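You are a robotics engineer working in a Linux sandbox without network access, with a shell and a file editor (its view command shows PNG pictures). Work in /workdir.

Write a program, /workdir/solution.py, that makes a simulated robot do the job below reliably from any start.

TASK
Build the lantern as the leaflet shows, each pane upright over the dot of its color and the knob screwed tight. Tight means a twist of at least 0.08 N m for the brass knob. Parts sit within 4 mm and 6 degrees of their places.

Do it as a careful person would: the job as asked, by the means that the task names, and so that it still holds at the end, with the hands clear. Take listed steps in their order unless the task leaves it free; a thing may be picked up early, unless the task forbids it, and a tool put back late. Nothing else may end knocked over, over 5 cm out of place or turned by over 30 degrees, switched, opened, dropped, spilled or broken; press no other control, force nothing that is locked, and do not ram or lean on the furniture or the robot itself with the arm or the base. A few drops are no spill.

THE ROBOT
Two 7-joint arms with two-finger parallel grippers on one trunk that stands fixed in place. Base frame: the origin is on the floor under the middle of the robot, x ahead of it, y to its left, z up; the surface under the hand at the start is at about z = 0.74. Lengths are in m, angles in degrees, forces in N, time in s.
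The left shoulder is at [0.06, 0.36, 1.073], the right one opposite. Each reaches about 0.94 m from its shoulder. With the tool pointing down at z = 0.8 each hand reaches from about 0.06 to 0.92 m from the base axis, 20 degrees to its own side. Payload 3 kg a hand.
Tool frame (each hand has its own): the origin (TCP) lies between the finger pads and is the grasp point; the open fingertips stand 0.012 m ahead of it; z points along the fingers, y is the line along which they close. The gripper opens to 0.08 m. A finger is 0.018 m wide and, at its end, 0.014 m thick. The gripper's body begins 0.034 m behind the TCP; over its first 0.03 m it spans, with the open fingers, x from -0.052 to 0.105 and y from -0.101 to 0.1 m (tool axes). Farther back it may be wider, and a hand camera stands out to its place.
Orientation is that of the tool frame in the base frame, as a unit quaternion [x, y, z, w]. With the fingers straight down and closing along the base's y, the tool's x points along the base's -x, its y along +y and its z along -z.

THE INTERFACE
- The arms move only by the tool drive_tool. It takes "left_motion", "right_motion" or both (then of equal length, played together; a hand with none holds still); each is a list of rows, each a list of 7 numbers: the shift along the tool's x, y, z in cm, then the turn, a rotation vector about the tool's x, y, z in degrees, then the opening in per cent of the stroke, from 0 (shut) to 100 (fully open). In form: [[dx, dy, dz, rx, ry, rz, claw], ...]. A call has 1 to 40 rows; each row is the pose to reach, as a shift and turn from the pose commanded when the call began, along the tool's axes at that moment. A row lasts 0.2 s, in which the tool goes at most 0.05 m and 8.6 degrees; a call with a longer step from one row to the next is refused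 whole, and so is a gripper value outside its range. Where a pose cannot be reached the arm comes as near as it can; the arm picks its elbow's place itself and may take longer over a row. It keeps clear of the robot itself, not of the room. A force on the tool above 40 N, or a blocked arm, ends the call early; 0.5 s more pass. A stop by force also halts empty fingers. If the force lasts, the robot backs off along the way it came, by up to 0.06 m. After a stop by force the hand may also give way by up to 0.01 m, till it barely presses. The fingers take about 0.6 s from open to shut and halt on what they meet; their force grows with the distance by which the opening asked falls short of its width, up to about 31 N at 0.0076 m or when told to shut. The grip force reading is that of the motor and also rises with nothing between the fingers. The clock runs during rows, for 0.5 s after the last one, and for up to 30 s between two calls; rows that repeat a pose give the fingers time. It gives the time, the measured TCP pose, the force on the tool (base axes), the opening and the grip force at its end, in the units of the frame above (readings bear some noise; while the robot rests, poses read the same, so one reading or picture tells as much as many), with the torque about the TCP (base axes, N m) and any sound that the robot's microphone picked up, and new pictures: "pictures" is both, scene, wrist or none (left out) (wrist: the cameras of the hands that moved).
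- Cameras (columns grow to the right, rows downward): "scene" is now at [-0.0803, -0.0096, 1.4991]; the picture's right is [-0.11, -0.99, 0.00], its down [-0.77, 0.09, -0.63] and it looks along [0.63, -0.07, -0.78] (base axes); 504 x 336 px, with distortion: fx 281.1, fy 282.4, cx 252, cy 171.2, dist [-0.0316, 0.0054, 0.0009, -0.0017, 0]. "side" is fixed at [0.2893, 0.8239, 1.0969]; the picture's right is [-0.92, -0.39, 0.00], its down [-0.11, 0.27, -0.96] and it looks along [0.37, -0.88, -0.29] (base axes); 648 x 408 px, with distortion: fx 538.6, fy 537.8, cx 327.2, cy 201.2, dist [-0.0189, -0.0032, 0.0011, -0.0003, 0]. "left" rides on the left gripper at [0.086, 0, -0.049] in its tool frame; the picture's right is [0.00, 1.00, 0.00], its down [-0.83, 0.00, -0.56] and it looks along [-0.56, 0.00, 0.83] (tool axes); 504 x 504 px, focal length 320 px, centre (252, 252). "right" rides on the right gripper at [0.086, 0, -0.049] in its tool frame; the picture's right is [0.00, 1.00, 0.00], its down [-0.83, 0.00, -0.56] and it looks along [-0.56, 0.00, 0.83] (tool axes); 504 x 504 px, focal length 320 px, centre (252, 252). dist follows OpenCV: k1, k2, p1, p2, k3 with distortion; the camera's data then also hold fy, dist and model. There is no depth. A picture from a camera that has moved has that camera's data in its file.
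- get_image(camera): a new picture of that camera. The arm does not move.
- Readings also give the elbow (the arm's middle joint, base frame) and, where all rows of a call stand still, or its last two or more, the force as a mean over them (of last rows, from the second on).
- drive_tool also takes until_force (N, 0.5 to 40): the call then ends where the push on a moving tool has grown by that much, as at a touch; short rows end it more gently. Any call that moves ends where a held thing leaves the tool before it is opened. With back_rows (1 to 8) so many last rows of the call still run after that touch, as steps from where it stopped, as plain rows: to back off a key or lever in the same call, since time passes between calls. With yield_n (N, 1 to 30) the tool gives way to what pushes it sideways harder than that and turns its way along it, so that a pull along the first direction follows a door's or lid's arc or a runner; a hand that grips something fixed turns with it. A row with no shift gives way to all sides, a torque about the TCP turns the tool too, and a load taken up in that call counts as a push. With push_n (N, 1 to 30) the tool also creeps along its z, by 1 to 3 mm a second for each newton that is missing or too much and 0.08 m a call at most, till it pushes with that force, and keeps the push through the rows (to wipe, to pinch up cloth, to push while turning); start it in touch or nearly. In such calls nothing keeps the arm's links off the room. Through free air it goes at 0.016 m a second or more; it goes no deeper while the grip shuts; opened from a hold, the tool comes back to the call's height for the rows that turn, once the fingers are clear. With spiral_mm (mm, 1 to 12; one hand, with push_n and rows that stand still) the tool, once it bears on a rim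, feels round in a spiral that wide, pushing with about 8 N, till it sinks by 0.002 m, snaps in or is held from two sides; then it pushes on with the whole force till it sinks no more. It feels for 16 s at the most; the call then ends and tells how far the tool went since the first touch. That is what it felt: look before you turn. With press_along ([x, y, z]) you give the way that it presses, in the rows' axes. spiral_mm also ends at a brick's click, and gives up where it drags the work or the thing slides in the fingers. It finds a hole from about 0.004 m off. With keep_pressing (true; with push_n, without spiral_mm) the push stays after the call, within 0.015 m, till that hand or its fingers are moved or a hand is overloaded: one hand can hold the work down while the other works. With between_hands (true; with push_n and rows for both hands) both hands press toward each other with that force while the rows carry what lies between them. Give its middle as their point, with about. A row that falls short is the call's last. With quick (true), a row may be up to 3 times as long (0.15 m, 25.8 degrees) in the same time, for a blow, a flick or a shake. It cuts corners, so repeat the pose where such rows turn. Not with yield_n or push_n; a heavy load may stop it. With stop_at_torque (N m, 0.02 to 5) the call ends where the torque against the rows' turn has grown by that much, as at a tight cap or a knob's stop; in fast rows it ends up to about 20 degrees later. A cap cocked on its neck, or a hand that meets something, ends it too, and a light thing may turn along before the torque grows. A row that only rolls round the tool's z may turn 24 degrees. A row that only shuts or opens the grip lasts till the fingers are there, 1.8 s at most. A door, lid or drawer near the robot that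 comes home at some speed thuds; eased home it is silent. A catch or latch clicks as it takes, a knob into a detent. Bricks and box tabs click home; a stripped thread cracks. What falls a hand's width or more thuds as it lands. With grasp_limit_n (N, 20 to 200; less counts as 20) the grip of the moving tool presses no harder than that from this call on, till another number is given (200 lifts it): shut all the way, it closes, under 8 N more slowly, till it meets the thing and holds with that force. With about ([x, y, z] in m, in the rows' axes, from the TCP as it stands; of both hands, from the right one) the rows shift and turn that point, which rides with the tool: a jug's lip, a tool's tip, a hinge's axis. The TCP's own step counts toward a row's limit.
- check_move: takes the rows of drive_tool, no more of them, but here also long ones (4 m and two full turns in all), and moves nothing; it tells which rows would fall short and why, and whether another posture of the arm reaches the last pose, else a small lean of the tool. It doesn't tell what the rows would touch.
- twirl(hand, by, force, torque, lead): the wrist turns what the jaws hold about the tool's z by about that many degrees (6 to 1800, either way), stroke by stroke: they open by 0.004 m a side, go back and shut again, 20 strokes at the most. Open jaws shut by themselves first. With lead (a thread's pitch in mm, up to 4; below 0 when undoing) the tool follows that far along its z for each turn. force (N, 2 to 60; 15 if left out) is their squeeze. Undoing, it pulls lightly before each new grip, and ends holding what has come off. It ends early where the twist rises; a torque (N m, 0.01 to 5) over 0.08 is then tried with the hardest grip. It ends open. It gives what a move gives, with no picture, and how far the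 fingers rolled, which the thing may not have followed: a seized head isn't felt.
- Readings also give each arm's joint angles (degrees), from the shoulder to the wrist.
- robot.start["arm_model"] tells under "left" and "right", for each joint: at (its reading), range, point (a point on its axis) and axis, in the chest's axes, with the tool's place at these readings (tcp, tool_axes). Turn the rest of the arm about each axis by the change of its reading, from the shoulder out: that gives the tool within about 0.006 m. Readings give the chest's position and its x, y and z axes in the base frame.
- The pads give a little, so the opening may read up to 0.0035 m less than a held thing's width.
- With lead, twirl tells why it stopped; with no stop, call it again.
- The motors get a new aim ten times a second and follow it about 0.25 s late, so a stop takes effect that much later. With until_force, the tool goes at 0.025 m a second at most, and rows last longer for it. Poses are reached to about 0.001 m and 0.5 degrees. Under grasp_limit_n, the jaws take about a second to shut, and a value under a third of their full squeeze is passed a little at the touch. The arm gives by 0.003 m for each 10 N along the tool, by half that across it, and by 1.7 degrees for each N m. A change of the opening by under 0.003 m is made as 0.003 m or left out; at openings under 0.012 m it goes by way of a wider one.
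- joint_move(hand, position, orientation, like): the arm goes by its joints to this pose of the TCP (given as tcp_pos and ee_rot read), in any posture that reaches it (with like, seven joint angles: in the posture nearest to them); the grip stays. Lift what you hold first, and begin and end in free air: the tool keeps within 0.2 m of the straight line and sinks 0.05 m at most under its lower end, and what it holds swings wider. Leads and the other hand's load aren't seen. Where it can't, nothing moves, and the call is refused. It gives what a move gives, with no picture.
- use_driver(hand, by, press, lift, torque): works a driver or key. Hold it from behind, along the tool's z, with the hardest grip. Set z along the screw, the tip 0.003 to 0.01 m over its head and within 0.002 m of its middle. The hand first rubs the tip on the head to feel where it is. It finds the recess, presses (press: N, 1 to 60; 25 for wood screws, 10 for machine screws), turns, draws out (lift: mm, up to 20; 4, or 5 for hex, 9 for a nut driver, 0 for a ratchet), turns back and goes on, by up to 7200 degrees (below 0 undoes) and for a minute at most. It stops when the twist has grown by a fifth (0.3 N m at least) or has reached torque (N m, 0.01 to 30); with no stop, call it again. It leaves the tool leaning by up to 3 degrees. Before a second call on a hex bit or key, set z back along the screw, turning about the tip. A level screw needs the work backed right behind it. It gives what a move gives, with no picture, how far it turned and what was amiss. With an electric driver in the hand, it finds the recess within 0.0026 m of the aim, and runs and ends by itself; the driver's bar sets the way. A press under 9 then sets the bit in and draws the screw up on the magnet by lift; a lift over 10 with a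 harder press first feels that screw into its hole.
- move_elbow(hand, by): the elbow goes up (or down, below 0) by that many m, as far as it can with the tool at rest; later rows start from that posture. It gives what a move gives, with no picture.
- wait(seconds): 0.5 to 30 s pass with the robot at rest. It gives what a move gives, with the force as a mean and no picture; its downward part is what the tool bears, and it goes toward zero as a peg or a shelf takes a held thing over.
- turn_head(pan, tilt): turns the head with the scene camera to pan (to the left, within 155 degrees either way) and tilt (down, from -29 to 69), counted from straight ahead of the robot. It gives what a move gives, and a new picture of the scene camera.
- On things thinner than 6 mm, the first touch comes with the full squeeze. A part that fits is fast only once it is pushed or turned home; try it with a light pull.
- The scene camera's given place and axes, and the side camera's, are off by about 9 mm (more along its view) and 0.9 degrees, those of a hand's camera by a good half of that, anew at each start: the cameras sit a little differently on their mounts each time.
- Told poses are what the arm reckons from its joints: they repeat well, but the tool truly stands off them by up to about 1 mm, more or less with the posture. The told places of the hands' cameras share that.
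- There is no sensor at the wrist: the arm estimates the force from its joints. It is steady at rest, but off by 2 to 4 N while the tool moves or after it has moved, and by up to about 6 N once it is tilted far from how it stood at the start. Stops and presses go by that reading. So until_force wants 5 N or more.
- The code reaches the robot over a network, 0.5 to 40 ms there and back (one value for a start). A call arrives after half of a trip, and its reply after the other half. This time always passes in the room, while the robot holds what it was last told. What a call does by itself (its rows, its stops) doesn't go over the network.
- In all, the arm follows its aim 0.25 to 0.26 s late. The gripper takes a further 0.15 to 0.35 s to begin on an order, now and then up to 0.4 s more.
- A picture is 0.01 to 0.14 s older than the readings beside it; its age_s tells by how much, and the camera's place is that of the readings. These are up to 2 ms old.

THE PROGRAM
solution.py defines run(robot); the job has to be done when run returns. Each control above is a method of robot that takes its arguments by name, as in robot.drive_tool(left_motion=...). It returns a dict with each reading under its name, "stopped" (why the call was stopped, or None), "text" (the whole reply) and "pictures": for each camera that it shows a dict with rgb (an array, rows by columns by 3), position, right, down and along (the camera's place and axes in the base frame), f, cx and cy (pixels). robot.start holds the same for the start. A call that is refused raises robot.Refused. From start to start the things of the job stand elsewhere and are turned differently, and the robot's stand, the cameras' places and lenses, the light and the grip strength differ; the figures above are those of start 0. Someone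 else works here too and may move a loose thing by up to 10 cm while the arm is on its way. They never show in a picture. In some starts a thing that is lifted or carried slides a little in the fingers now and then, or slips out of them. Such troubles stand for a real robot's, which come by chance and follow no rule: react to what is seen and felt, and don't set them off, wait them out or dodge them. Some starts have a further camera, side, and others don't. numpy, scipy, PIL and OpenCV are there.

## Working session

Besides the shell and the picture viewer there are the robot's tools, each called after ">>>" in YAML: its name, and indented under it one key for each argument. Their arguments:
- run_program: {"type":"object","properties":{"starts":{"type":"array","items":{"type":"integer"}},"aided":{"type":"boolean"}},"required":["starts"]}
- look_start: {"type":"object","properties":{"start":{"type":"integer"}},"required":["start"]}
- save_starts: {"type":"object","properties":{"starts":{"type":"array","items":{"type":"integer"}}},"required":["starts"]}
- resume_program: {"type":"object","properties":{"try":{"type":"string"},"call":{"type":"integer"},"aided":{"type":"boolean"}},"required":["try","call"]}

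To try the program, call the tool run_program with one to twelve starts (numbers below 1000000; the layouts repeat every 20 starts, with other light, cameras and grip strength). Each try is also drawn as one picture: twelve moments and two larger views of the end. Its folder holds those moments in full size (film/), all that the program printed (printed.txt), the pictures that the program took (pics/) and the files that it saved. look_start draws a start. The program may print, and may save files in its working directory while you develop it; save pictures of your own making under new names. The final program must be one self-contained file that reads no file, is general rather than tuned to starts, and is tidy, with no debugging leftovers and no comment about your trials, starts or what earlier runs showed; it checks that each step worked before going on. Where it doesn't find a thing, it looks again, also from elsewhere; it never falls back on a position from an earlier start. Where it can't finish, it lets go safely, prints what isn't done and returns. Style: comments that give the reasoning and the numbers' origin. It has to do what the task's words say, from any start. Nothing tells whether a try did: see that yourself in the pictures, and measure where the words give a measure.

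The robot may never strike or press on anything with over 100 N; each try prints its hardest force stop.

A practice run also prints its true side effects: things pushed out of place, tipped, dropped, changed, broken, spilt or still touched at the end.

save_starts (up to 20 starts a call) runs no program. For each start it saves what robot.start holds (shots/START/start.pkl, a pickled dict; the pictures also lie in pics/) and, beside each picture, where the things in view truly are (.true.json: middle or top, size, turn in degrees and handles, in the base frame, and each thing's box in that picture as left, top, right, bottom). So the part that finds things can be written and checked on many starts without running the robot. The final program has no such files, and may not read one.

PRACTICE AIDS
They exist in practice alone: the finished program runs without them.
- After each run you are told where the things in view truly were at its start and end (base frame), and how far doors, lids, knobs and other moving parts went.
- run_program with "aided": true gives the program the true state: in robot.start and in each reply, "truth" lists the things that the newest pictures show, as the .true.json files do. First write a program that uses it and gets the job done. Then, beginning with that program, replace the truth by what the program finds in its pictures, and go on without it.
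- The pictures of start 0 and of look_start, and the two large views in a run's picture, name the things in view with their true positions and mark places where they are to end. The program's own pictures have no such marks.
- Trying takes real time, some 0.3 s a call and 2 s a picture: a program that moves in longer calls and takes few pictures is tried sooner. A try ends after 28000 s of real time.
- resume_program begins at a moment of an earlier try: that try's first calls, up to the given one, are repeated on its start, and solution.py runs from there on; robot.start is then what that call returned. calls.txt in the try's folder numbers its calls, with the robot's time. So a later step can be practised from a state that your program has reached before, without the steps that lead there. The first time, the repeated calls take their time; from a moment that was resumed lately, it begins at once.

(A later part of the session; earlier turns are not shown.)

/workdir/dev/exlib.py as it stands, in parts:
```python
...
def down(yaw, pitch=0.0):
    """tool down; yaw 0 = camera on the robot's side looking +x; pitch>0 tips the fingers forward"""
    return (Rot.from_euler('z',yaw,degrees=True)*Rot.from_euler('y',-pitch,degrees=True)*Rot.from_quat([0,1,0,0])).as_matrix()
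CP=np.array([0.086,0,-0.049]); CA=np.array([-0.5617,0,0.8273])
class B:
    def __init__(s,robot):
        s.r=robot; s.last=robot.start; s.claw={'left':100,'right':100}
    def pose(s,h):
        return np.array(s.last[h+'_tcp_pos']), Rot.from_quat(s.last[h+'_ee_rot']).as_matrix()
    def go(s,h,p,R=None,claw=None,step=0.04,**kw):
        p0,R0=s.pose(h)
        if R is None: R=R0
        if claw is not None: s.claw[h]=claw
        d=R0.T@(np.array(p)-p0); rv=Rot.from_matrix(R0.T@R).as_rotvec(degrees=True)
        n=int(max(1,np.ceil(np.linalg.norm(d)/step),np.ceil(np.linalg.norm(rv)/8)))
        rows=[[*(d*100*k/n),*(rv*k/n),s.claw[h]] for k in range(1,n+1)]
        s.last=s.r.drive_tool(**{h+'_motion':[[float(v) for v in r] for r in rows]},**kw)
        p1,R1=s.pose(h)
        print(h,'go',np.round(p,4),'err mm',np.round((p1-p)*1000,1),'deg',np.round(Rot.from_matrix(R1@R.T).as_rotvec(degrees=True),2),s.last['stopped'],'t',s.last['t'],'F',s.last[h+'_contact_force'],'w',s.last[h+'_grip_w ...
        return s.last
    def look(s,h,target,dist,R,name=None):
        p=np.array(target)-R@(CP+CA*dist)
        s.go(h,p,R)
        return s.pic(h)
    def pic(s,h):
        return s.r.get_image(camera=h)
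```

```bash
cd /workdir; head -29 runs/003_start0/printed.txt | cut -c1-200
```

```text
{'name': 'lantern base', 'centre': [0.643, 0.018, 0.752], 'size': [0.136, 0.136, 0.024], 'yaw': -62.0, 'tilt': 0, 'foot_top_z': [0.74, 0.764]}
left go [0.45 0.35 1.08] err mm [ 0.4  0.8 -0.4] deg [-0.23 -0.11  0.  ] None t 1.5 F [1.1, 0.5, 0.7] w 0.0801
right go [0.62 0.   0.95] err mm [ 0.6 -0.4  0. ] deg [-0.23  0.11  0.  ] None t 3.7 F [0.3, -0.2, -1.1] w 0.0801
[0. 0. 0. 0. 0. 0.] [0.1 0.  0.2] [-0.23 -0.   -0.11] [0.7, -0.3, -1.5]
[0. 0. 0. 0. 0. 0.] [0.1 0.  0.1] [-0.23 -0.   -0.11] [0.7, -0.5, -1.6]
[0.2 0.  0.  0.  0.  0. ] [0.1 0.  0.2] [-0.23 -0.   -0.11] [0.7, -0.4, -1.4]
[0.4 0.  0.  0.  0.  0. ] [1.3 0.4 0.1] [-0.23 -0.11 -0.11] [0.8, -0.3, -1.6]
[0.6 0.  0.  0.  0.  0. ] [1.2 0.4 0.1] [-0.23 -0.   -0.11] [0.8, -0.3, -1.7]
[0.8 0.  0.  0.  0.  0. ] [1.2 0.4 0.1] [-0.23 -0.   -0.11] [0.8, -0.3, -1.6]
[1. 0. 0. 0. 0. 0.] [1.2 0.4 0.1] [-0.23 -0.   -0.11] [0.9, -0.4, -1.6]
[0.8 0.  0.  0.  0.  0. ] [1.2 0.4 0.1] [-0.23 -0.   -0.11] [0.9, -0.3, -1.7]
[0.6 0.  0.  0.  0.  0. ] [1.2 0.4 0.1] [-0.23 -0.   -0.11] [0.9, -0.4, -1.7]
[0.4 0.  0.  0.  0.  0. ] [1.2 0.4 0.1] [-0.23 -0.   -0.11] [0.9, -0.4, -1.6]
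[0.2 0.  0.  0.  0.  0. ] [1.2 0.4 0.1] [-0.23 -0.   -0.11] [0.9, -0.5, -1.7]
[-0.  0.  0.  0.  0.  0.] [0.6 0.  0.1] [-0.23 -0.   -0.11] [0.2, -0.2, -1.1]
[-0.2  0.   0.   0.   0.   0. ] [ 0.6  0.3 -0.1] [-0.23 -0.   -0.11] [0.2, -0.3, -1.1]
[-0.2  0.3  0.   0.   0.   0. ] [ 0.6  0.3 -0.1] [-0.23 -0.   -0.11] [0.2, -0.3, -1.0]
[-0.2  0.6  0.   0.   0.   0. ] [ 0.6  0.3 -0.1] [-0.23 -0.   -0.11] [0.3, -0.2, -1.0]
[-0.2  0.9  0.   0.   0.   0. ] [ 0.7  1.2 -0.1] [-0.23 -0.   -0.11] [0.2, -0.6, -1.0]
[-0.2  1.2  0.   0.   0.   0. ] [ 0.7  1.2 -0.1] [-0.23 -0.   -0.11] [0.3, -0.5, -0.9]
[-0.2  0.9  0.   0.   0.   0. ] [ 0.7  1.2 -0.1] [-0.23 -0.   -0.11] [0.2, -0.5, -1.0]
[-0.2  0.6  0.   0.   0.   0. ] [ 0.7  1.2 -0.1] [-0.23 -0.   -0.11] [0.3, -0.4, -1.1]
[-0.2  0.3  0.   0.   0.   0. ] [ 0.5  0.3 -0.2] [-0.23 -0.   -0.11] [-0.1, 0.1, -1.1]
[-0.2  0.   0.   0.   0.   0. ] [ 0.5  0.3 -0.2] [-0.23 -0.   -0.11] [-0.2, 0.1, -1.1]
[-0.2 -0.3  0.   0.   0.   0. ] [ 0.5  0.3 -0.2] [-0.23 -0.   -0.11] [-0.3, 0.1, -1.1]
[-0.2 -0.3  5.   0.   0.   0. ] [0.39 0.42 5.1 ] [-0.23 -0.   -0.11] [-0.5, 0.6, 0.3]
[-0.2 -0.3 10.   0.   0.   0. ] [ 0.58 -0.36  9.5 ] [-0.23 -0.11 -0.11] [0.1, 0.0, -0.1]
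[-0.2 -0.3 15.   0.   0.   0. ] [ 0.57 -0.24 15.  ] [-0.23 -0.   -0.11] [0.0, -1.0, 0.4]
[-0.2 -0.3 10.   0.   0.   0. ] [0.28 0.24 9.8 ] [-0.23 -0.   -0.11] [-0.5, -1.4, -1.3]
```

```bash
cd /workdir; python3 - <<'E'
import re
s=open('dev/exlib.py').read()
s=s.replace("        print(h,'go'","        if s.last['stopped'] or np.linalg.norm(p1-p)>0.004: print(h,'go'")
s=s.replace("""        return s.r.get_image(camera=h)
""","""        r=s.r.get_image(camera=h)
        s.rec.append(dict(h=h,tag=tag,pic=r['pictures'][h],read={k:v for k,v in s.last.items() if k not in('pictures','truth','text')}))
        return r
    def save(s):
        pickle.dump(s.rec,open('rec.pkl','wb'))
    def grip(s,h,claw,**kw):
        s.claw[h]=claw
        s.last=s.r.drive_tool(**{h+'_motion':[[0,0,0,0,0,0,claw]]*2},**kw)
        print(h,'grip',claw,s.last[h+'_grip_width'],s.last[h+'_gripper_force'],s.last['stopped'])
""").replace("def pic(s,h):","def pic(s,h,tag=''):").replace("return s.pic(h)","return s.pic(h,name)").replace("s.r=robot;","s.r=robot; s.rec=[];")
open('dev/exlib.py','w').write(s)
E
cat > dev/e3.py <<'E'
def run(robot):
    b=B(robot)
    b.go('left',[0.45,0.40,1.08],down(0))
    base=[0.643,0.018,0.764]
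    for h,o in (('right',-1),('left',1)):
        b.go(h,[0.6,0.05*o,1.0],down(0))
        for yaw,pit,d in [(0,-20,.25),(0,0,.2),(-50,0,.2),(-50,-20,.18),(50,0,.2),(50,-20,.18),(28,-30,.15),(28,0,.16)]:
            b.look(h,base,d,down(yaw,pit),'base')
        if h=='right':
            for d in [[.03,0,0]]*5+[[0,.03,0]]*5+[[0,0,-.03]]*4+[[.2,0,0],[-.2,0,0],[0,.2,0],[0,-.2,0],[0,0,-.5],[0,0,.5]]:
                b.last=robot.drive_tool(right_motion=[d+[0,0,0,100]]); b.pic(h,'small')
        b.go(h,[0.55,0.05*o,1.05],down(0))
        b.go(h,[0.45,0.40*o,1.08],down(0))
    b.save()
E
cat dev/exlib.py dev/e3.py > solution.py
```

```text
(no output)
```

>>> run_program:
  starts: [0]

```text
start 0: the program ran to its end; ended at 57 s after 79 calls; force stops 0; side effects: none; picture: runs/004_start0/film.png
truly, at the start (base frame, m): lantern base middle [0.643, 0.018, 0.752], turned -62.0 degrees; brass cup middle [0.412, -0.093, 0.75], turned 155.0 degrees; battery tea light middle [0.493, 0.027, 0.763], turned -83.0 degrees; grooved post middle [0.65, 0.375, 0.807], turned -108.0 degrees; grooved post middle [0.634, 0.327, 0.807], turned 162.0 degrees; grooved post middle [0.619, 0.28, 0.807], turned -108.0 degrees; grooved post middle [0.603, 0.232, 0.807], turned 162.0 degrees; red heart pane middle [0.625, -0.19, 0.794], turned -118.0 degrees; yellow star pane middle [0.554, -0.152, 0.794], turned -118.0 degrees; green fir pane middle [0.66, -0.209, 0.794], turned -118.0 degrees; blue flower pane middle [0.589, -0.171, 0.794], turned -118.0 degrees; top frame middle [0.442, 0.209, 0.749], turned 10.0 degrees; copper roof middle [0.521, -0.434, 0.771], turned 78.0 degrees; brass knob middle [0.453, -0.338, 0.755], turned -110.0 degrees; post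 block middle [0.627, 0.304, 0.75], turned -108.0 degrees; pane block middle [0.607, -0.181, 0.749], turned -118.0 degrees
truly, at the end (base frame, m): lantern base middle [0.643, 0.018, 0.752], turned -62.0 degrees; brass cup middle [0.412, -0.093, 0.75], turned 155.0 degrees; battery tea light middle [0.493, 0.027, 0.763], turned -83.0 degrees; grooved post middle [0.65, 0.375, 0.807], turned -108.0 degrees; grooved post middle [0.634, 0.327, 0.807], turned 162.0 degrees; grooved post middle [0.619, 0.28, 0.807], turned -108.0 degrees; grooved post middle [0.603, 0.232, 0.807], turned 162.0 degrees; red heart pane middle [0.625, -0.19, 0.794], turned -118.0 degrees; yellow star pane middle [0.554, -0.152, 0.794], turned -118.0 degrees; green fir pane middle [0.66, -0.209, 0.794], turned -118.0 degrees; blue flower pane middle [0.589, -0.171, 0.794], turned -118.0 degrees; top frame middle [0.442, 0.209, 0.749], turned 10.0 degrees; copper roof middle [0.521, -0.434, 0.771], turned 78.0 degrees; brass knob middle [0.453, -0.338, 0.755], turned -110.0 degrees; post block middle [0.627, 0.304, 0.75], turned -108.0 degrees; pane block middle [0.607, -0.181, 0.749], turned -118.0 degrees
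right go [0.6775 0.0363 0.8282] err mm [-14.9  -2.8  23.1] deg [ 4.06 -5.3  14.83] None t 14.7 F [0.6, 0.5, -0.8] w 0.0801
```

```bash
cd /workdir; cat > dev/meas.py <<'E'
"""offline measuring helpers"""
import numpy as np, cv2, pickle
from scipy.spatial.transform import Rotation as Rot
from scipy.optimize import least_squares
from scipy.ndimage import map_coordinates
np.set_printoptions(suppress=True,precision=3,linewidth=160)
def cam(pic,m=np.zeros(6)):
    R0=Rot.from_matrix(np.stack([pic['right'],pic['down'],pic['along']],1)).as_matrix()
    return R0@Rot.from_rotvec(m[3:]).as_matrix(), np.array(pic['position'])+R0@m[:3]
def proj(pic,P,m=np.zeros(6),f=None):
    R,c=cam(pic,m); q=(P-c)@R
    return q[:,:2]/q[:,2:]*(f or pic['f'])+[pic['cx']-.5,pic['cy']-.5]
def find(img,uv,n,r,thr=3):
    s=np.arange(-r-1,r+1.01,.25); t=np.stack([-n[:,1],n[:,0]],1)
    prof=0
    for k in (-1,0,1):
        p=uv[:,None]+s[None,:,None]*n[:,None]+k*t[:,None]
        prof=prof+cv2.remap(img,p[...,0].astype('f4'),p[...,1].astype('f4'),cv2.INTER_CUBIC)/3
    g=np.linalg.norm(prof[:,4:]-prof[:,:-4],axis=2); s=s[2:-2]
    w=g*np.exp(-.5*(s/(r*.9))**2)
    pk=(g[:,1:-1]>=g[:,:-2])&(g[:,1:-1]>g[:,2:])
    i=np.argmax(w[:,1:-1]*pk,1)+1; a=np.arange(len(uv))
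    l,c,rr=g[a,i-1],g[a,i],g[a,i+1]
    d=s[i]+.25*np.clip(.5*(l-rr)/(l-2*c+rr-1e-9),-1,1)
    ok=pk[a,i-1]&(c>thr)&(uv>5).all(1)&(uv<498).all(1)
    return d,ok,c
def seg(a,b,n,trim=.12):
    a,b=np.array(a,float),np.array(b,float); t=np.linspace(trim,1-trim,n)[:,None]
    return np.hstack([a+(b-a)*t,np.tile((b-a)/np.linalg.norm(b-a),(n,1))])
def rect(cx,cy,hx,hy,z,n):
    C=[(cx-hx,cy-hy,z),(cx+hx,cy-hy,z),(cx+hx,cy+hy,z),(cx-hx,cy+hy,z)]
    return np.vstack([seg(C[i],C[(i+1)%4],n) for i in range(4)])
def circ(cx,cy,r,z,n):
    a=np.arange(n)*2*np.pi/n
    return np.stack([cx+r*np.cos(a),cy+r*np.sin(a),z+0*a,-np.sin(a),np.cos(a),0*a],1)
def place(S,x,y,yaw,z=0):
    R=Rot.from_euler('z',yaw).as_matrix()
    return S[:,:3]@R.T+[x,y,z],S[:,3:]@R.T
def normals(pic,P,D,m):
    uv=proj(pic,P,m); t=proj(pic,P+D*1e-3,m)-uv; t/=np.linalg.norm(t,axis=1)[:,None]
    return uv,np.stack([-t[:,1],t[:,0]],1)
E
cat > /tmp/c.py <<'E'
import sys; sys.path.insert(0,'dev')
from meas import *
rec=pickle.load(open('runs/004_start0/rec.pkl','rb'))
def model(g):
    H,p,s,r,dp,dr=g/1000
    return np.vstack([rect(0,0,H,H,0,30)]+[rect(a*p,b*p,s,s,0,6) for a in(-1,1) for b in(-1,1)]+[circ(0,0,r,0,40)]+[circ(a*dp,b*dp,dr,0,12) for a,b in((1,0),(0,1),(-1,0),(0,-1))])
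g0=np.array([68,46,9.7,24,59,6.])
for h in ('right','left'):
    V=[r for r in rec if r['h']==h and r['tag']=='base']
    x=np.r_[.643,.018,np.radians(-62),np.zeros(6),g0,0,320.3]
    for rad in (14,10,6,4,2.5,2,2):
        obs=[]
        for v in V:
            img=cv2.GaussianBlur(v['pic']['rgb'].astype('f4'),(0,0),.6 if rad<5 else 1.5)
            P,D=place(model(x[9:15]),*x[:3],.764+x[15]); uv,n=normals(v['pic'],P,D,x[3:9])
            d,ok,c=find(img,uv,n,rad,2); obs.append((uv+n*d[:,None],n,ok))
        def res(y,split=False):
            P,D=place(model(y[9:15]),*y[:3],.764+y[15])
            r=[(((proj(v['pic'],P,y[3:9])-o)*n).sum(1))[ok] for v,(o,n,ok) in zip(V,obs)]
            if split: return r
            return np.concatenate(r+[(y[9:15]-g0)*(10 if rad>5 else .01),[y[15]*(1e4 if rad>5 else 1)]])
        x=least_squares(res,x,loss='cauchy',f_scale=rad/5,x_scale='jac').x
    print(h,x[:2],np.degrees(x[2]),'mount',x[3:6]*1000,np.degrees(x[6:9]),'geo',x[9:15],'dz',x[15]*1000)
    print([round(float(np.median(abs(r))),2) for r in res(x,True)])
    m=x[3:9]; g=x[9:15]; z=.764+x[15]
    for v in [r for r in rec if r['h']==h]:
        img=cv2.GaussianBlur(v['pic']['rgb'].astype('f4'),(0,0),.6); y=np.r_[x[:3],0]
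        for rad in (3,2):
            P,D=place(model(g),*y[:3],z+y[3]); uv,n=normals(v['pic'],P,D,m); d,ok,c=find(img,uv,n,rad,2); o=uv+n*d[:,None]
            f=lambda y:(((proj(v['pic'],place(model(g),*y[:3],z+y[3])[0],m)-o)*n).sum(1))[ok]
            y=least_squares(f,y,loss='cauchy',f_scale=.4,x_scale='jac').x
        Rc,c=cam(v['pic']); Rt=Rot.from_quat(v['read'][h+'_ee_rot']).as_matrix()
        print(v['tag'],(y[:2]-x[:2])*1000,'%.2f %.2f'%(y[3]*1000,np.degrees(y[2]-x[2])),'res %.2f'%np.median(abs(f(y))),'cam',np.round(c*1000,1),'off',np.round(Rt.T@(c-v['read'][h+'_tcp_pos'])*1000,1))
E
python3 /tmp/c.py
```

```text
right [0.643 0.019] -60.90744242687325 mount [-0.33  -5.126 -4.797] [ 0.068  0.205 -0.468] geo [68.155 46.346  9.178 23.457 60.041  5.454] dz -0.6799262581586041
[0.17, 0.29, 0.23, 0.19, 0.27, 0.25, 0.21, 0.23]
base [ 0.089 -0.05 ] 0.11 -0.03 res 0.16 cam [ 583.    17.  1006.3] off [ 85.5  -0.1 -49.2]
base [0.028 0.13 ] 0.04 0.09 res 0.26 cam [531.1  18.5 929.6] off [ 85.4   0.  -49.2]
base [0.055 0.025] -0.12 0.08 res 0.20 cam [571.6 104.5 929.8] off [ 85.8   0.4 -49.2]
base [-0.099  0.009] 0.22 -0.03 res 0.16 cam [614.8  51.6 938.9] off [ 85.6   0.4 -49.2]
base [0.272 0.788] -1.02 0.04 res 0.26 cam [571.1 -67.8 929.8] off [ 85.5  -0.3 -48.8]
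base [-0.154 -0.11 ] -0.07 -0.07 res 0.20 cam [615.4 -16.2 937.8] off [ 85.7  -0.4 -48.9]
base [ 0.1   -0.049] 0.24 -0.03 res 0.16 cam [619.8  -7.5 930.2] off [ 85.7  -0.6 -49. ]
base [0.112 0.086] -0.11 0.01 res 0.25 cam [564.4 -24.6 897.2] off [ 85.3  -0.2 -48.9]
small [ 0.151 -0.02 ] -0.16 0.02 res 0.21 cam [564.6 -24.4 897.3] off [ 85.3  -0.6 -48.8]
small [ 0.279 -0.034] -0.25 0.01 res 0.25 cam [564.  -24.4 897.2] off [ 85.3  -0.6 -48.8]
small [ 0.062 -0.045] -0.05 0.03 res 0.21 cam [564.  -24.6 897.1] off [ 85.4  -0.7 -48.8]
small [ 0.111 -0.061] -0.09 0.03 res 0.22 cam [564.  -24.6 897.1] off [ 85.4  -0.5 -48.8]
small [0.163 0.096] -0.09 0.02 res 0.22 cam [563.1 -24.2 897.1] off [ 85.1  -0.4 -48.9]
small [0.237 0.131] -0.23 0.00 res 0.20 cam [563.1 -24.3 897. ] off [ 85.1  -0.3 -48.9]
small [0.234 0.139] -0.21 0.00 res 0.20 cam [563.1 -24.3 897. ] off [ 85.1  -0.4 -48.9]
small [0.197 0.114] -0.20 0.01 res 0.19 cam [563.1 -24.3 897. ] off [ 85.   -0.4 -49. ]
small [0.24 0.11] -0.20 0.01 res 0.22 cam [563.1 -24.3 897. ] off [ 85.   -0.4 -49. ]
small [ 0.037 -0.03 ] -0.12 -0.02 res 0.20 cam [562.  -23.2 897. ] off [ 85.6  -0.3 -48.9]
small [-0.023 -0.025] -0.19 -0.02 res 0.23 cam [562.  -23.3 897. ] off [ 85.7  -0.2 -48.8]
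small [ 0.117 -0.09 ] 0.02 0.00 res 0.20 cam [562.2 -23.4 898.3] off [ 85.3  -0.4 -49.2]
small [ 0.139 -0.088] -0.01 -0.01 res 0.22 cam [562.2 -23.4 898.2] off [ 85.2  -0.5 -49.2]
small [ 0.144 -0.083] -0.03 -0.01 res 0.21 cam [562.2 -23.4 898.2] off [ 85.2  -0.5 -49.2]
small [-0.015 -0.015] -0.18 0.03 res 0.21 cam [561.  -24.1 898.1] off [ 85.3  -0.2 -48.9]
small [ 0.197 -0.193] -0.25 0.00 res 0.21 cam [562.7 -24.2 898.2] off [ 85.3  -0.  -49.1]
small [-0.007 -0.177] -0.14 -0.01 res 0.16 cam [561.6 -22.  898.2] off [ 85.3  -0.  -49.1]
small [ 0.016 -0.12 ] -0.01 0.02 res 0.21 cam [562.7 -23.3 898.3] off [ 85.3  -0.3 -49.2]
small [0.228 0.085] -0.49 -0.00 res 0.21 cam [562.6 -23.2 903.2] off [ 85.2  -0.3 -48.6]
small [0.016 0.082] -0.13 -0.01 res 0.20 cam [562.5 -23.  898.4] off [ 85.5  -0.4 -48.8]
left [0.644 0.018] -61.52433042927532 mount [ 3.49   2.917 -3.337] [-0.321 -0.272  0.258] geo [68.123 46.287  9.145 23.392 60.031  5.482] dz 0.13388677155697068
[0.22, 0.36, 0.28, 0.19, 0.36, 0.63, 0.36, 0.43]
base [-0.151 -0.172] 0.18 0.02 res 0.13 cam [ 582.    16.7 1006.4] off [ 85.6  -0.8 -49.4]
base [ 0.138 -0.115] 0.01 0.08 res 0.30 cam [531.2  16.  930.2] off [ 85.2  -0.8 -49.1]
base [ 0.302 -0.301] -0.18 0.06 res 0.21 cam [572.2 103.9 929.1] off [ 84.9  -0.  -49.1]
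base [-0.046  0.15 ] 0.11 0.02 res 0.15 cam [614.8  51.5 938.9] off [ 85.   -0.1 -49.8]
base [-0.014  0.186] 0.01 0.05 res 0.26 cam [571.2 -69.8 929. ] off [ 86.3  -1.3 -49.2]
base [-0.16   0.515] 0.13 0.01 res 0.16 cam [615.9 -16.7 939.2] off [ 86.1  -0.7 -49.6]
base [ 0.178 -0.217] 0.30 0.04 res 0.15 cam [633.2  12.5 913.5] off [ 86.   -1.1 -49.6]
base [-0.609 -0.35 ] -0.04 -0.06 res 0.24 cam [564.5 -25.5 897.1] off [ 86.   -0.9 -49. ]
```

```bash
cd /workdir; cat > dev/e4.py <<'E'
def run(robot):
    b=B(robot)
    def pick(h,p,yaw,op):
        b.go(h,[p[0],p[1],1.02],down(yaw),op); b.go(h,[p[0],p[1],p[2]+.05],down(yaw)); b.pic(h,'pre')
        b.go(h,p,down(yaw),step=.015); b.pic(h,'at'); b.grip(h,0); b.pic(h,'shut')
        b.go(h,[p[0],p[1],p[2]+.04],down(yaw),step=.01); b.go(h,[p[0],p[1],1.05],down(yaw)); b.pic(h,'held')
        r=robot.wait(seconds=.5); print(r[h+'_mean force'])
    def back(h,p,yaw,op):
        b.go(h,[p[0],p[1],1.05],down(yaw)); b.go(h,[p[0],p[1],p[2]+.025],down(yaw)); b.go(h,[p[0],p[1],p[2]-.003],down(yaw),step=.005,until_force=8); b.grip(h,op); b.go(h,[p[0],p[1],1.05],down(yaw))
    b.go('right',[0.5,-0.3,1.08],down(80))
    p=[0.603,0.232,0.858]
    pick('left',p,-18,45)
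    b.go('left',[.5,.1,1.08],down(-90))
    b.look('right',[.5,.1,.98],.22,down(90,50),'post')
    b.look('right',[.5,.1,.968],.13,down(90,56),'post')
    b.look('right',[.5,.1,.968],.25,down(90,40),'post')
    back('left',p,-18,45)
    p=[0.442-0.048*np.sin(np.radians(10)),0.209+0.048*np.cos(np.radians(10)),0.754]
    pick('left',p,10,70)
    b.go('left',[.5,.18,1.05],down(-90))
    b.go('left',[.5,.15,1.03],down(-90,70))
    b.look('right',[.452,.145,1.03],.22,down(90,45),'frame')
    b.look('right',[.452,.145,1.03],.17,down(90,56),'frame')
    b.look('right',[.452,.145,1.03],.17,down(65,40),'frame')
    b.go('right',[0.5,-0.3,1.08],down(80))
    b.go('left',[.5,.2,1.05],down(-90))
    back('left',p,10,70)
    b.go('left',[0.5,0.3,1.08],down(-80))
    p=[0.554,-0.152,0.835]
    pick('right',p,62,25)
    b.go('right',[.5,-.1,1.08],down(90))
    b.look('left',[.5,-.06,1.0],.14,down(-90,56),'pane')
    b.look('left',[.5,-.1,1.02],.26,down(-90,50),'pane')
    b.go('right',[.5,-.1,1.08],down(10))
    b.look('left',[.5,-.1,1.02],.23,down(-90,50),'pane')
    b.go('left',[0.5,0.3,1.08],down(-80))
    back('right',p,62,25)
    p=[0.521,-0.434,0.785]
    pick('right',p,78,70)
    b.go('right',[.5,-.15,1.05],down(90,0))
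    b.look('left',[.5,-.15,1.02],.2,down(-90,56),'roof')
    b.go('right',[.5,-.15,1.03],down(90,70))
    b.look('left',[.5,-.11,1.02],.17,down(-90,50),'roof')
    b.go('right',[.5,-.15,1.05],down(90,0))
    back('right',p,78,70)
    p=[0.453,-0.338,0.762]
    pick('right',p,78,70)
    b.go('right',[.5,-.15,1.05],down(90,0))
    b.look('left',[.5,-.15,1.03],.16,down(-90,56),'knob')
    b.go('right',[.5,-.15,1.03],down(90,70))
    b.look('left',[.5,-.13,1.02],.15,down(-90,50),'knob')
    b.go('right',[.5,-.15,1.05],down(90,0))
    back('right',p,78,70)
    b.save()
E
cat dev/exlib.py dev/e4.py > solution.py
```

```text
(no output)
```

>>> run_program:
  starts: [0]

```text
start 0: the program ran to its end; ended at 158 s after 122 calls; force stops 0; side effects: none; picture: runs/005_start0/film.png
truly, at the start (base frame, m): lantern base middle [0.643, 0.018, 0.752], turned -62.0 degrees; brass cup middle [0.412, -0.093, 0.75], turned 155.0 degrees; battery tea light middle [0.493, 0.027, 0.763], turned -83.0 degrees; grooved post middle [0.65, 0.375, 0.807], turned -108.0 degrees; grooved post middle [0.634, 0.327, 0.807], turned 162.0 degrees; grooved post middle [0.619, 0.28, 0.807], turned -108.0 degrees; grooved post middle [0.603, 0.232, 0.807], turned 162.0 degrees; red heart pane middle [0.625, -0.19, 0.794], turned -118.0 degrees; yellow star pane middle [0.554, -0.152, 0.794], turned -118.0 degrees; green fir pane middle [0.66, -0.209, 0.794], turned -118.0 degrees; blue flower pane middle [0.589, -0.171, 0.794], turned -118.0 degrees; top frame middle [0.442, 0.209, 0.749], turned 10.0 degrees; copper roof middle [0.521, -0.434, 0.771], turned 78.0 degrees; brass knob middle [0.453, -0.338, 0.755], turned -110.0 degrees; post block middle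 [0.627, 0.304, 0.75], turned -108.0 degrees; pane block middle [0.607, -0.181, 0.749], turned -118.0 degrees
truly, at the end (base frame, m): lantern base middle [0.643, 0.018, 0.752], turned -62.0 degrees; brass cup middle [0.412, -0.093, 0.75], turned 155.0 degrees; battery tea light middle [0.493, 0.027, 0.763], turned -83.0 degrees; grooved post middle [0.65, 0.375, 0.807], turned -108.0 degrees; grooved post middle [0.634, 0.327, 0.807], turned 162.0 degrees; grooved post middle [0.619, 0.28, 0.807], turned -108.0 degrees; grooved post middle [0.604, 0.232, 0.807], turned 162.0 degrees; red heart pane middle [0.625, -0.19, 0.794], turned -118.0 degrees; yellow star pane middle [0.555, -0.152, 0.794], turned -118.0 degrees; green fir pane middle [0.66, -0.209, 0.794], turned -118.0 degrees; blue flower pane middle [0.59, -0.171, 0.794], turned -118.0 degrees; top frame middle [0.443, 0.209, 0.749], turned 10.0 degrees; copper roof middle [0.433, -0.418, 0.771], turned 80.0 degrees; brass knob middle [0.453, -0.339, 0.755], turned -115.0 degrees; pane block middle [0.607, -0.181, 0.749], turned -118.0 degrees; leaflet middle [0.879, -0.038, 0.873], turned -96.0 degrees
left grip 0 0.018 30.9 None
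[-1.75, -0.51, 0.23]
left go [0.603 0.232 0.855] err mm [0.3 0.  3.6] deg [-0.02 -0.11  0.28] stopped in row 6 (left hand): the force on the tool changed by as much as was asked; the commanded pose now lies on the row's line, as far along as the tool got t 24.6 F [-1.9, -0.4, -0.5] w 0.018
left grip 45 0.0361 0.1 None
left grip 0 0.0308 30.5 None
[-2.18, -0.78, -1.78]
left grip 70 0.0559 0.0 None
right grip 0 0.0031 31.2 None
[-0.85, -0.08, -0.29]
right go [ 0.554 -0.152  0.832] err mm [ 0.1 -0.1  2.9] deg [ 0.28 -0.24  0.01] stopped in row 6 (right hand): the force on the tool changed by as much as was asked; the commanded pose now lies on the row's line, as far along as the tool got t 92.1 F [-1.1, -1.2, 1.0] w 0.0031
right grip 25 0.02 0.1 None
right grip 0 0.0 22.9 None
[-0.52, -1.22, -0.56]
right grip 70 0.0559 0.1 None
right grip 0 0.0251 31.1 None
[0.62, -0.57, -2.01]
right go [ 0.453 -0.338  0.759] err mm [-0.4 -0.7  2.7] deg [ 0.    0.   -0.02] stopped in row 6 (right hand): the force on the tool changed by as much as was asked; the commanded pose now lies on the row's line, as far along as the tool got t 153.5 F [-1.5, 0.3, -1.0] w 0.0251
right grip 70 0.0561 0.1 None
```

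```bash
cd /workdir; cat > dev/showrec.py <<'E'
import sys,pickle,cv2,numpy as np
# showrec.py rec.pkl cols scale idx...
rec=pickle.load(open(sys.argv[1],'rb'))
if len(sys.argv)==2: print([(i,r['h'][0],r['tag']) for i,r in enumerate(rec)]); sys.exit()
cols,sc=int(sys.argv[2]),float(sys.argv[3]); ims=[]
for a in sys.argv[4:]:
    a=a.split(':'); r=rec[int(a[0])]; im=r['pic']['rgb'][...,::-1].copy()
    if len(a)>1:
        x,y,w,h=map(int,a[1].split(',')); im=im[y:y+h,x:x+w]
    im=cv2.resize(im,None,fx=sc,fy=sc,interpolation=cv2.INTER_CUBIC if sc>1 else cv2.INTER_AREA)
    cv2.putText(im,a[0]+str(r['tag']),(3,14),0,0.5,(0,255,255),1); ims.append(im)
H=max(i.shape[0] for i in ims);W=max(i.shape[1] for i in ims)
rows=-(-len(ims)//cols); o=np.zeros((rows*H,cols*W,3),np.uint8)
for k,i in enumerate(ims): o[k//cols*H:k//cols*H+i.shape[0],k%cols*W:k%cols*W+i.shape[1]]=i
cv2.imwrite('/tmp/a.png',o)
E
python3 dev/showrec.py runs/005_start0/rec.pkl; python3 dev/showrec.py runs/005_start0/rec.pkl 4 0.8 1 3 4 5 8 10 11 12 15 17 18 20
```

```text
[(0, 'l', 'pre'), (1, 'l', 'at'), (2, 'l', 'shut'), (3, 'l', 'held'), (4, 'r', 'post'), (5, 'r', 'post'), (6, 'r', 'post'), (7, 'l', 'pre'), (8, 'l', 'at'), (9, 'l', 'shut'), (10, 'l', 'held'), (11, 'r', 'frame'), (12, 'r', 'frame'), (13, 'r', 'frame'), (14, 'r', 'pre'), (15, 'r', 'at'), (16, 'r', 'shut'), (17, 'r', 'held'), (18, 'l', 'pane'), (19, 'l', 'pane'), (20, 'l', 'pane'), (21, 'r', 'pre'), (22, 'r', 'at'), (23, 'r', 'shut'), (24, 'r', 'held'), (25, 'l', 'roof'), (26, 'l', 'roof'), (27, 'r', 'pre'), (28, 'r', 'at'), (29, 'r', 'shut'), (30, 'r', 'held'), (31, 'l', 'knob'), (32, 'l', 'knob')]
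```

View /tmp/a.png

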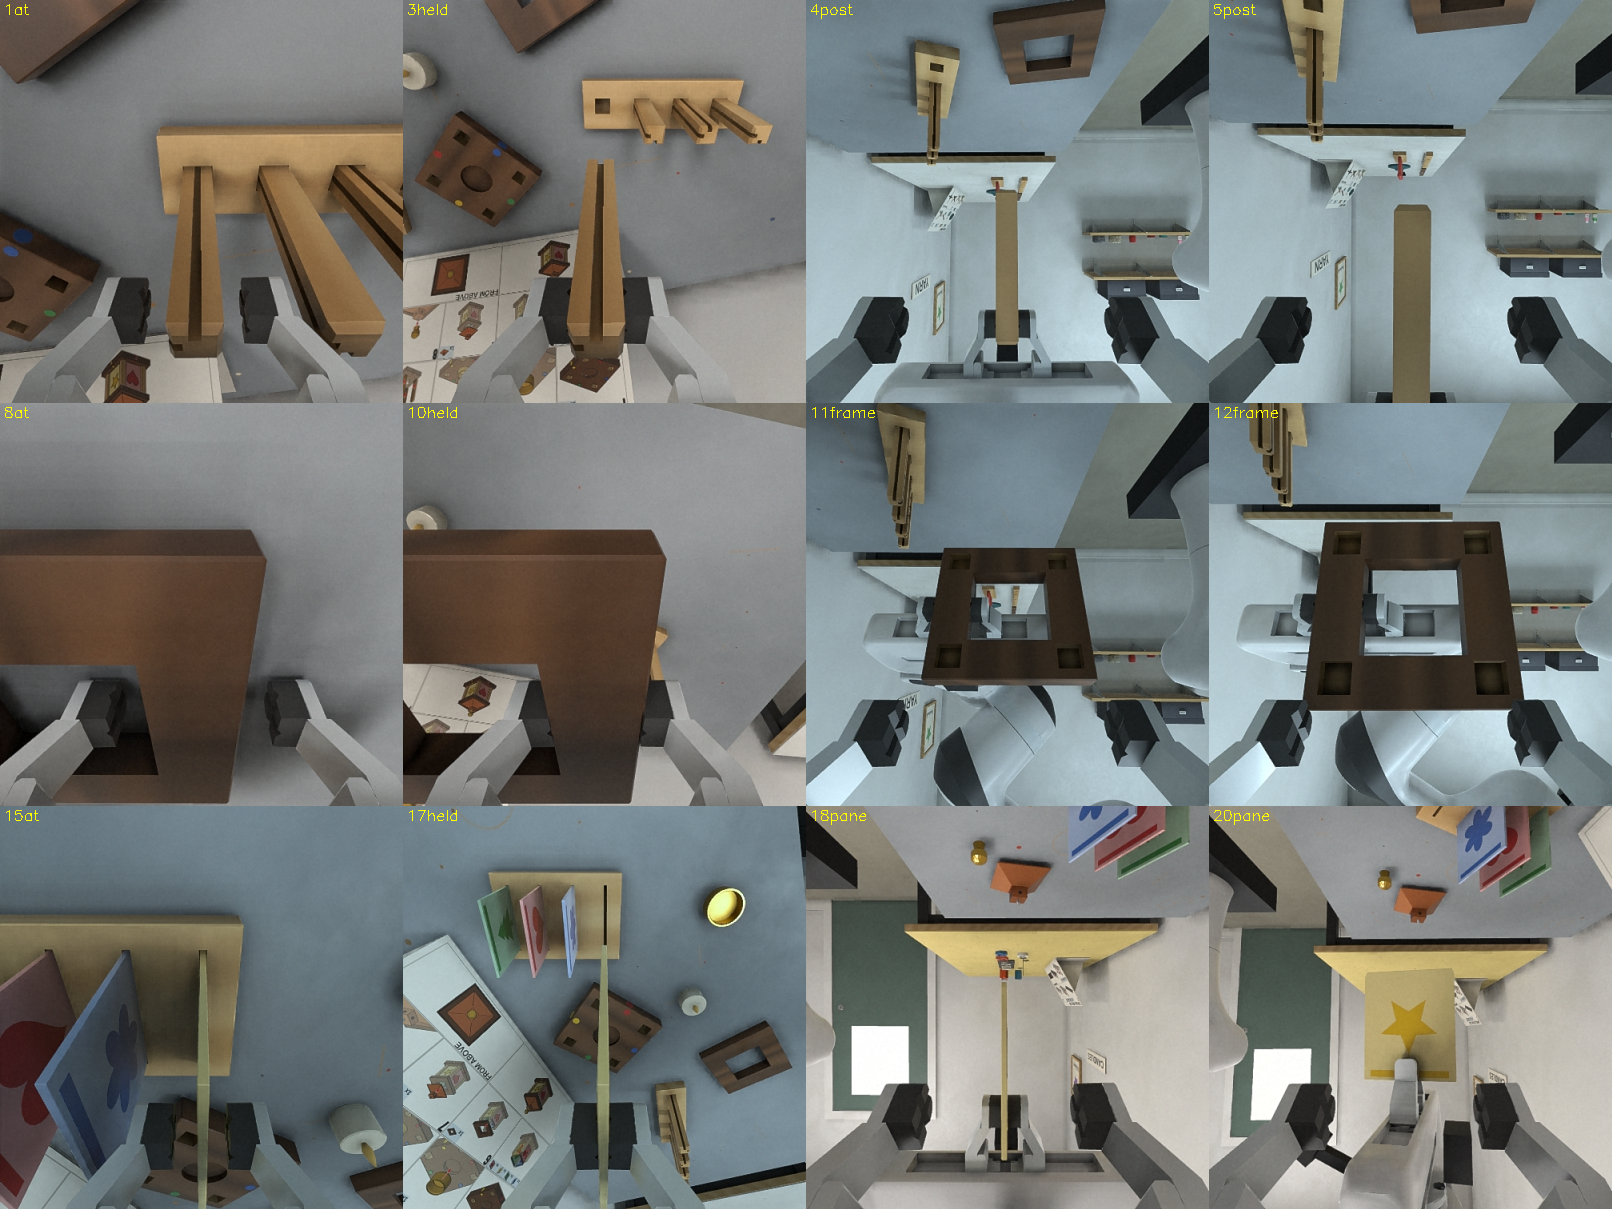

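```bash
cd /workdir; python3 dev/showrec.py runs/005_start0/rec.pkl 4 4 5:205,230,100,100 18:200,190,100,100 20:180,190,100,100 17:200,140,100,100 12:130,130,100,100 31:200,230,100,100 32:200,220,100,100 17:200,310,100,100
```

```text
(no output)
```

View /tmp/a.png

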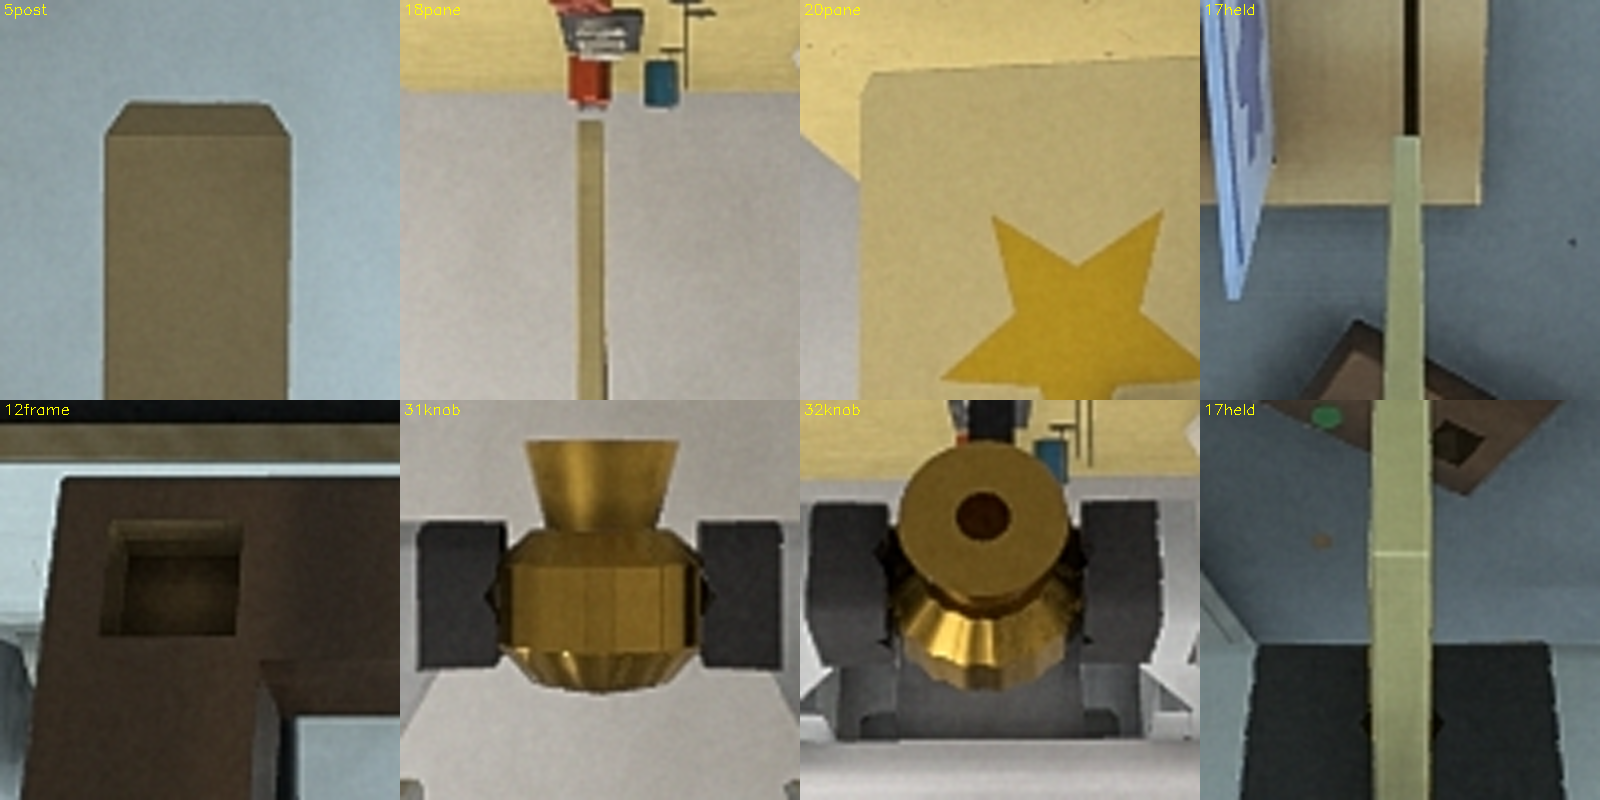

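```bash
cd /workdir; cat > /tmp/c.py <<'E'
import sys; sys.path.insert(0,'dev')
from meas import *
from scipy.signal import find_peaks
rec=pickle.load(open('runs/005_start0/rec.pkl','rb'))
def edges(i,y,x0,x1,vert=False,n=3,h=4):
    im=rec[i]['pic']['rgb'].astype('f4')
    if vert: im=im.transpose(1,0,2)
    p=im[y-n:y+n+1,x0:x1].mean(0); g=np.linalg.norm(np.diff(p,axis=0),axis=1)
    out=[]
    for k in find_peaks(g,height=h,distance=2)[0]:
        w=g[k-1:k+2]; out.append(x0+k+.5+(w[2]-w[0])/w.sum())
    return np.array(out)
for y in (230,260,300,330): 
    e=edges(3,y,195,290); print('post',y,e)
    if len(e)>=4: print('   ',(e-e[0])/(e[-1]-e[0])*18)
print('foot',edges(5,280,220,290),edges(5,255,240,280,True,h=3))
print('pane',edges(18,230,235,260),edges(17,300,235,265))
print('knob vert',edges(31,250,230,315,True),'body',edges(31,278,215,290),'foot',edges(31,242,220,280,n=0),edges(31,260,220,280,n=0),'hole',edges(32,249,215,280,n=1))
E
python3 /tmp/c.py; python3 dev/showrec.py runs/005_start0/rec.pkl 3 3.2 3:190,360,130,110  1:190,360,130,110 0:170,240,160,130
```

```text
post 230 [216.726 226.518 241.511 248.915 250.536 256.294 265.383 276.379 287.433]
    [ 0.     2.493  6.31   8.194  8.607 10.073 12.387 15.186 18.   ]
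post 260 [222.514 239.753 245.336 249.476 267.387 279.729]
    [ 0.     5.423  7.18   8.482 14.117 18.   ]
post 300 [196.19  199.436 217.495 230.605 237.694 243.65  249.542 270.323 277.836 283.624]
    [ 0.     0.668  4.386  7.085  8.544  9.771 10.984 15.262 16.808 18.   ]
post 330 [199.298 205.815 208.291 213.593 236.507 245.263 249.528 273.213 276.251]
    [ 0.     1.524  2.104  3.344  8.704 10.752 11.749 17.289 18.   ]
foot [230.514 277.352] [255.343 261.641 263.615 277.283]
pane [243.85  250.484] [243.463 256.422 262.542]
knob vert [239.512 254.695 257.424 261.654 267.542 271.479 293.289 302.879] body [221.159 223.877 227.667 234.174 245.752 251.431 253.621 265.177 270.532 274.15  276.556] foot [221.025 224.593 231.163 234.544 237.609 239.879 245.641 247.501 253.482 255.407 260.5   262.577 265.42  268.732 275.629] [223.876 226.113 231.5   235.67  238.481 242.601 247.329 252.546 255.419 257.522 260.569 264.25  274.122 276.282] hole [221.9   232.5   234.735 238.477 247.371 249.57  252.19  256.522 267.354 269.684]
```

View /tmp/a.png

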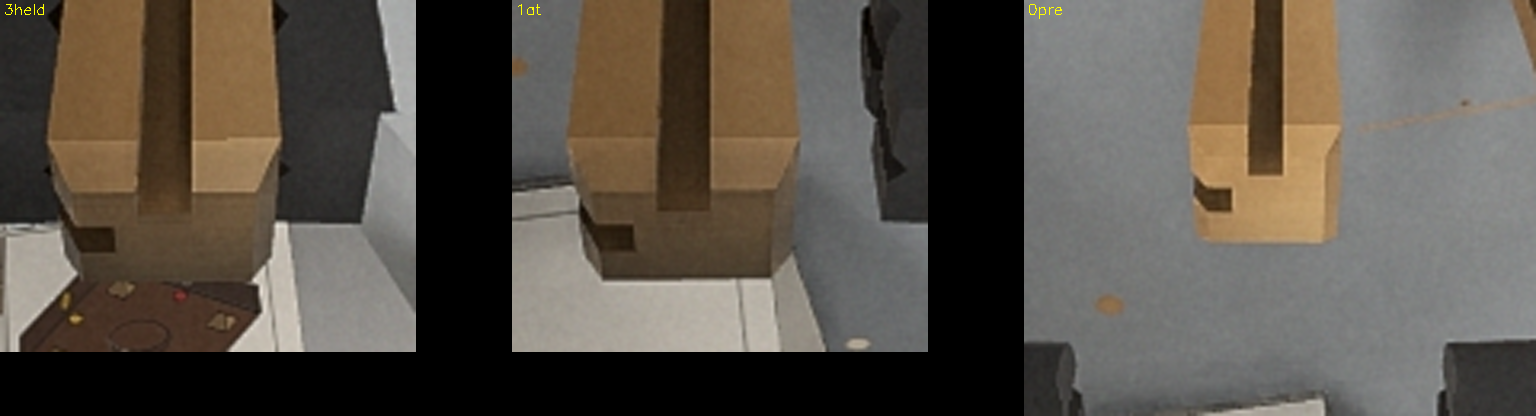

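```bash
cd /workdir; cat > dev/e5.py <<'E'
def run(robot):
    b=B(robot)
    T={t['name']:t for t in robot.start['truth']}
    def cam(h,c,R,tag):
        b.go(h,np.array(c)-R@CP,R); r=b.pic(h,tag); b.rec[-1]['truth']=r['truth']
        T.update({t['name']:t for t in r['truth']})
    cam('left',[.38,.30,1.2],down(0,-15),'survey')
    cam('right',[.38,-.32,1.2],down(0,-15),'survey')
    for h,o in (('right',-1),('left',1)):
        cam(h,[.46,.06*o,1.2],down(0,-15),'survey')
        base=np.array(T['lantern base']['centre'])+[0,0,.012]
        for yaw,pit,d,off in [(0,-15,.26,.07),(0,-15,.26,-.07),(50*o,0,.25,0),(-80*o,0,.25,0)]:
            b.look(h,base+[0,off,0],d,down(yaw,pit),'base')
        p,R=b.pose(h); b.go(h,[p[0],p[1],1.05])
        b.go(h,[0.42,0.42*o,1.12],down(0))
    print(T.get('leaflet'))
    if abs(T['copper roof']['centre'][0]-.563)<.002:
        h='right'; c=T['copper roof']['centre']; yaw=58
        b.go(h,[c[0],c[1],1.0],down(0))
        for y,pt,d in ((0,0,.18),(58,0,.16),(100,-20,.16),(58,20,.16)):
            b.look(h,c,d,down(y,pt),'roof')
        r=b.pic(h); c=[t for t in r['truth'] if t['name']=='copper roof'][0]; yaw=c['yaw']%90; c=c['centre']
        b.go(h,[c[0],c[1],.85],down(yaw),70); b.go(h,[c[0],c[1],.787],down(yaw),step=.01); b.grip(h,0)
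        b.go(h,[c[0],c[1],1.0],down(yaw)); b.pic(h,'held')
        b.go('right',[.5,-.15,1.05],down(90,0))
        b.look('left',[.5,-.15,1.02],.2,down(-90,56),'roof')
        b.go('right',[.5,-.15,1.03],down(90,70))
        b.look('left',[.5,-.11,1.02],.17,down(-90,50),'roof')
    b.save()
E
cat dev/exlib.py dev/e5.py > solution.py
```

```text
(no output)
```

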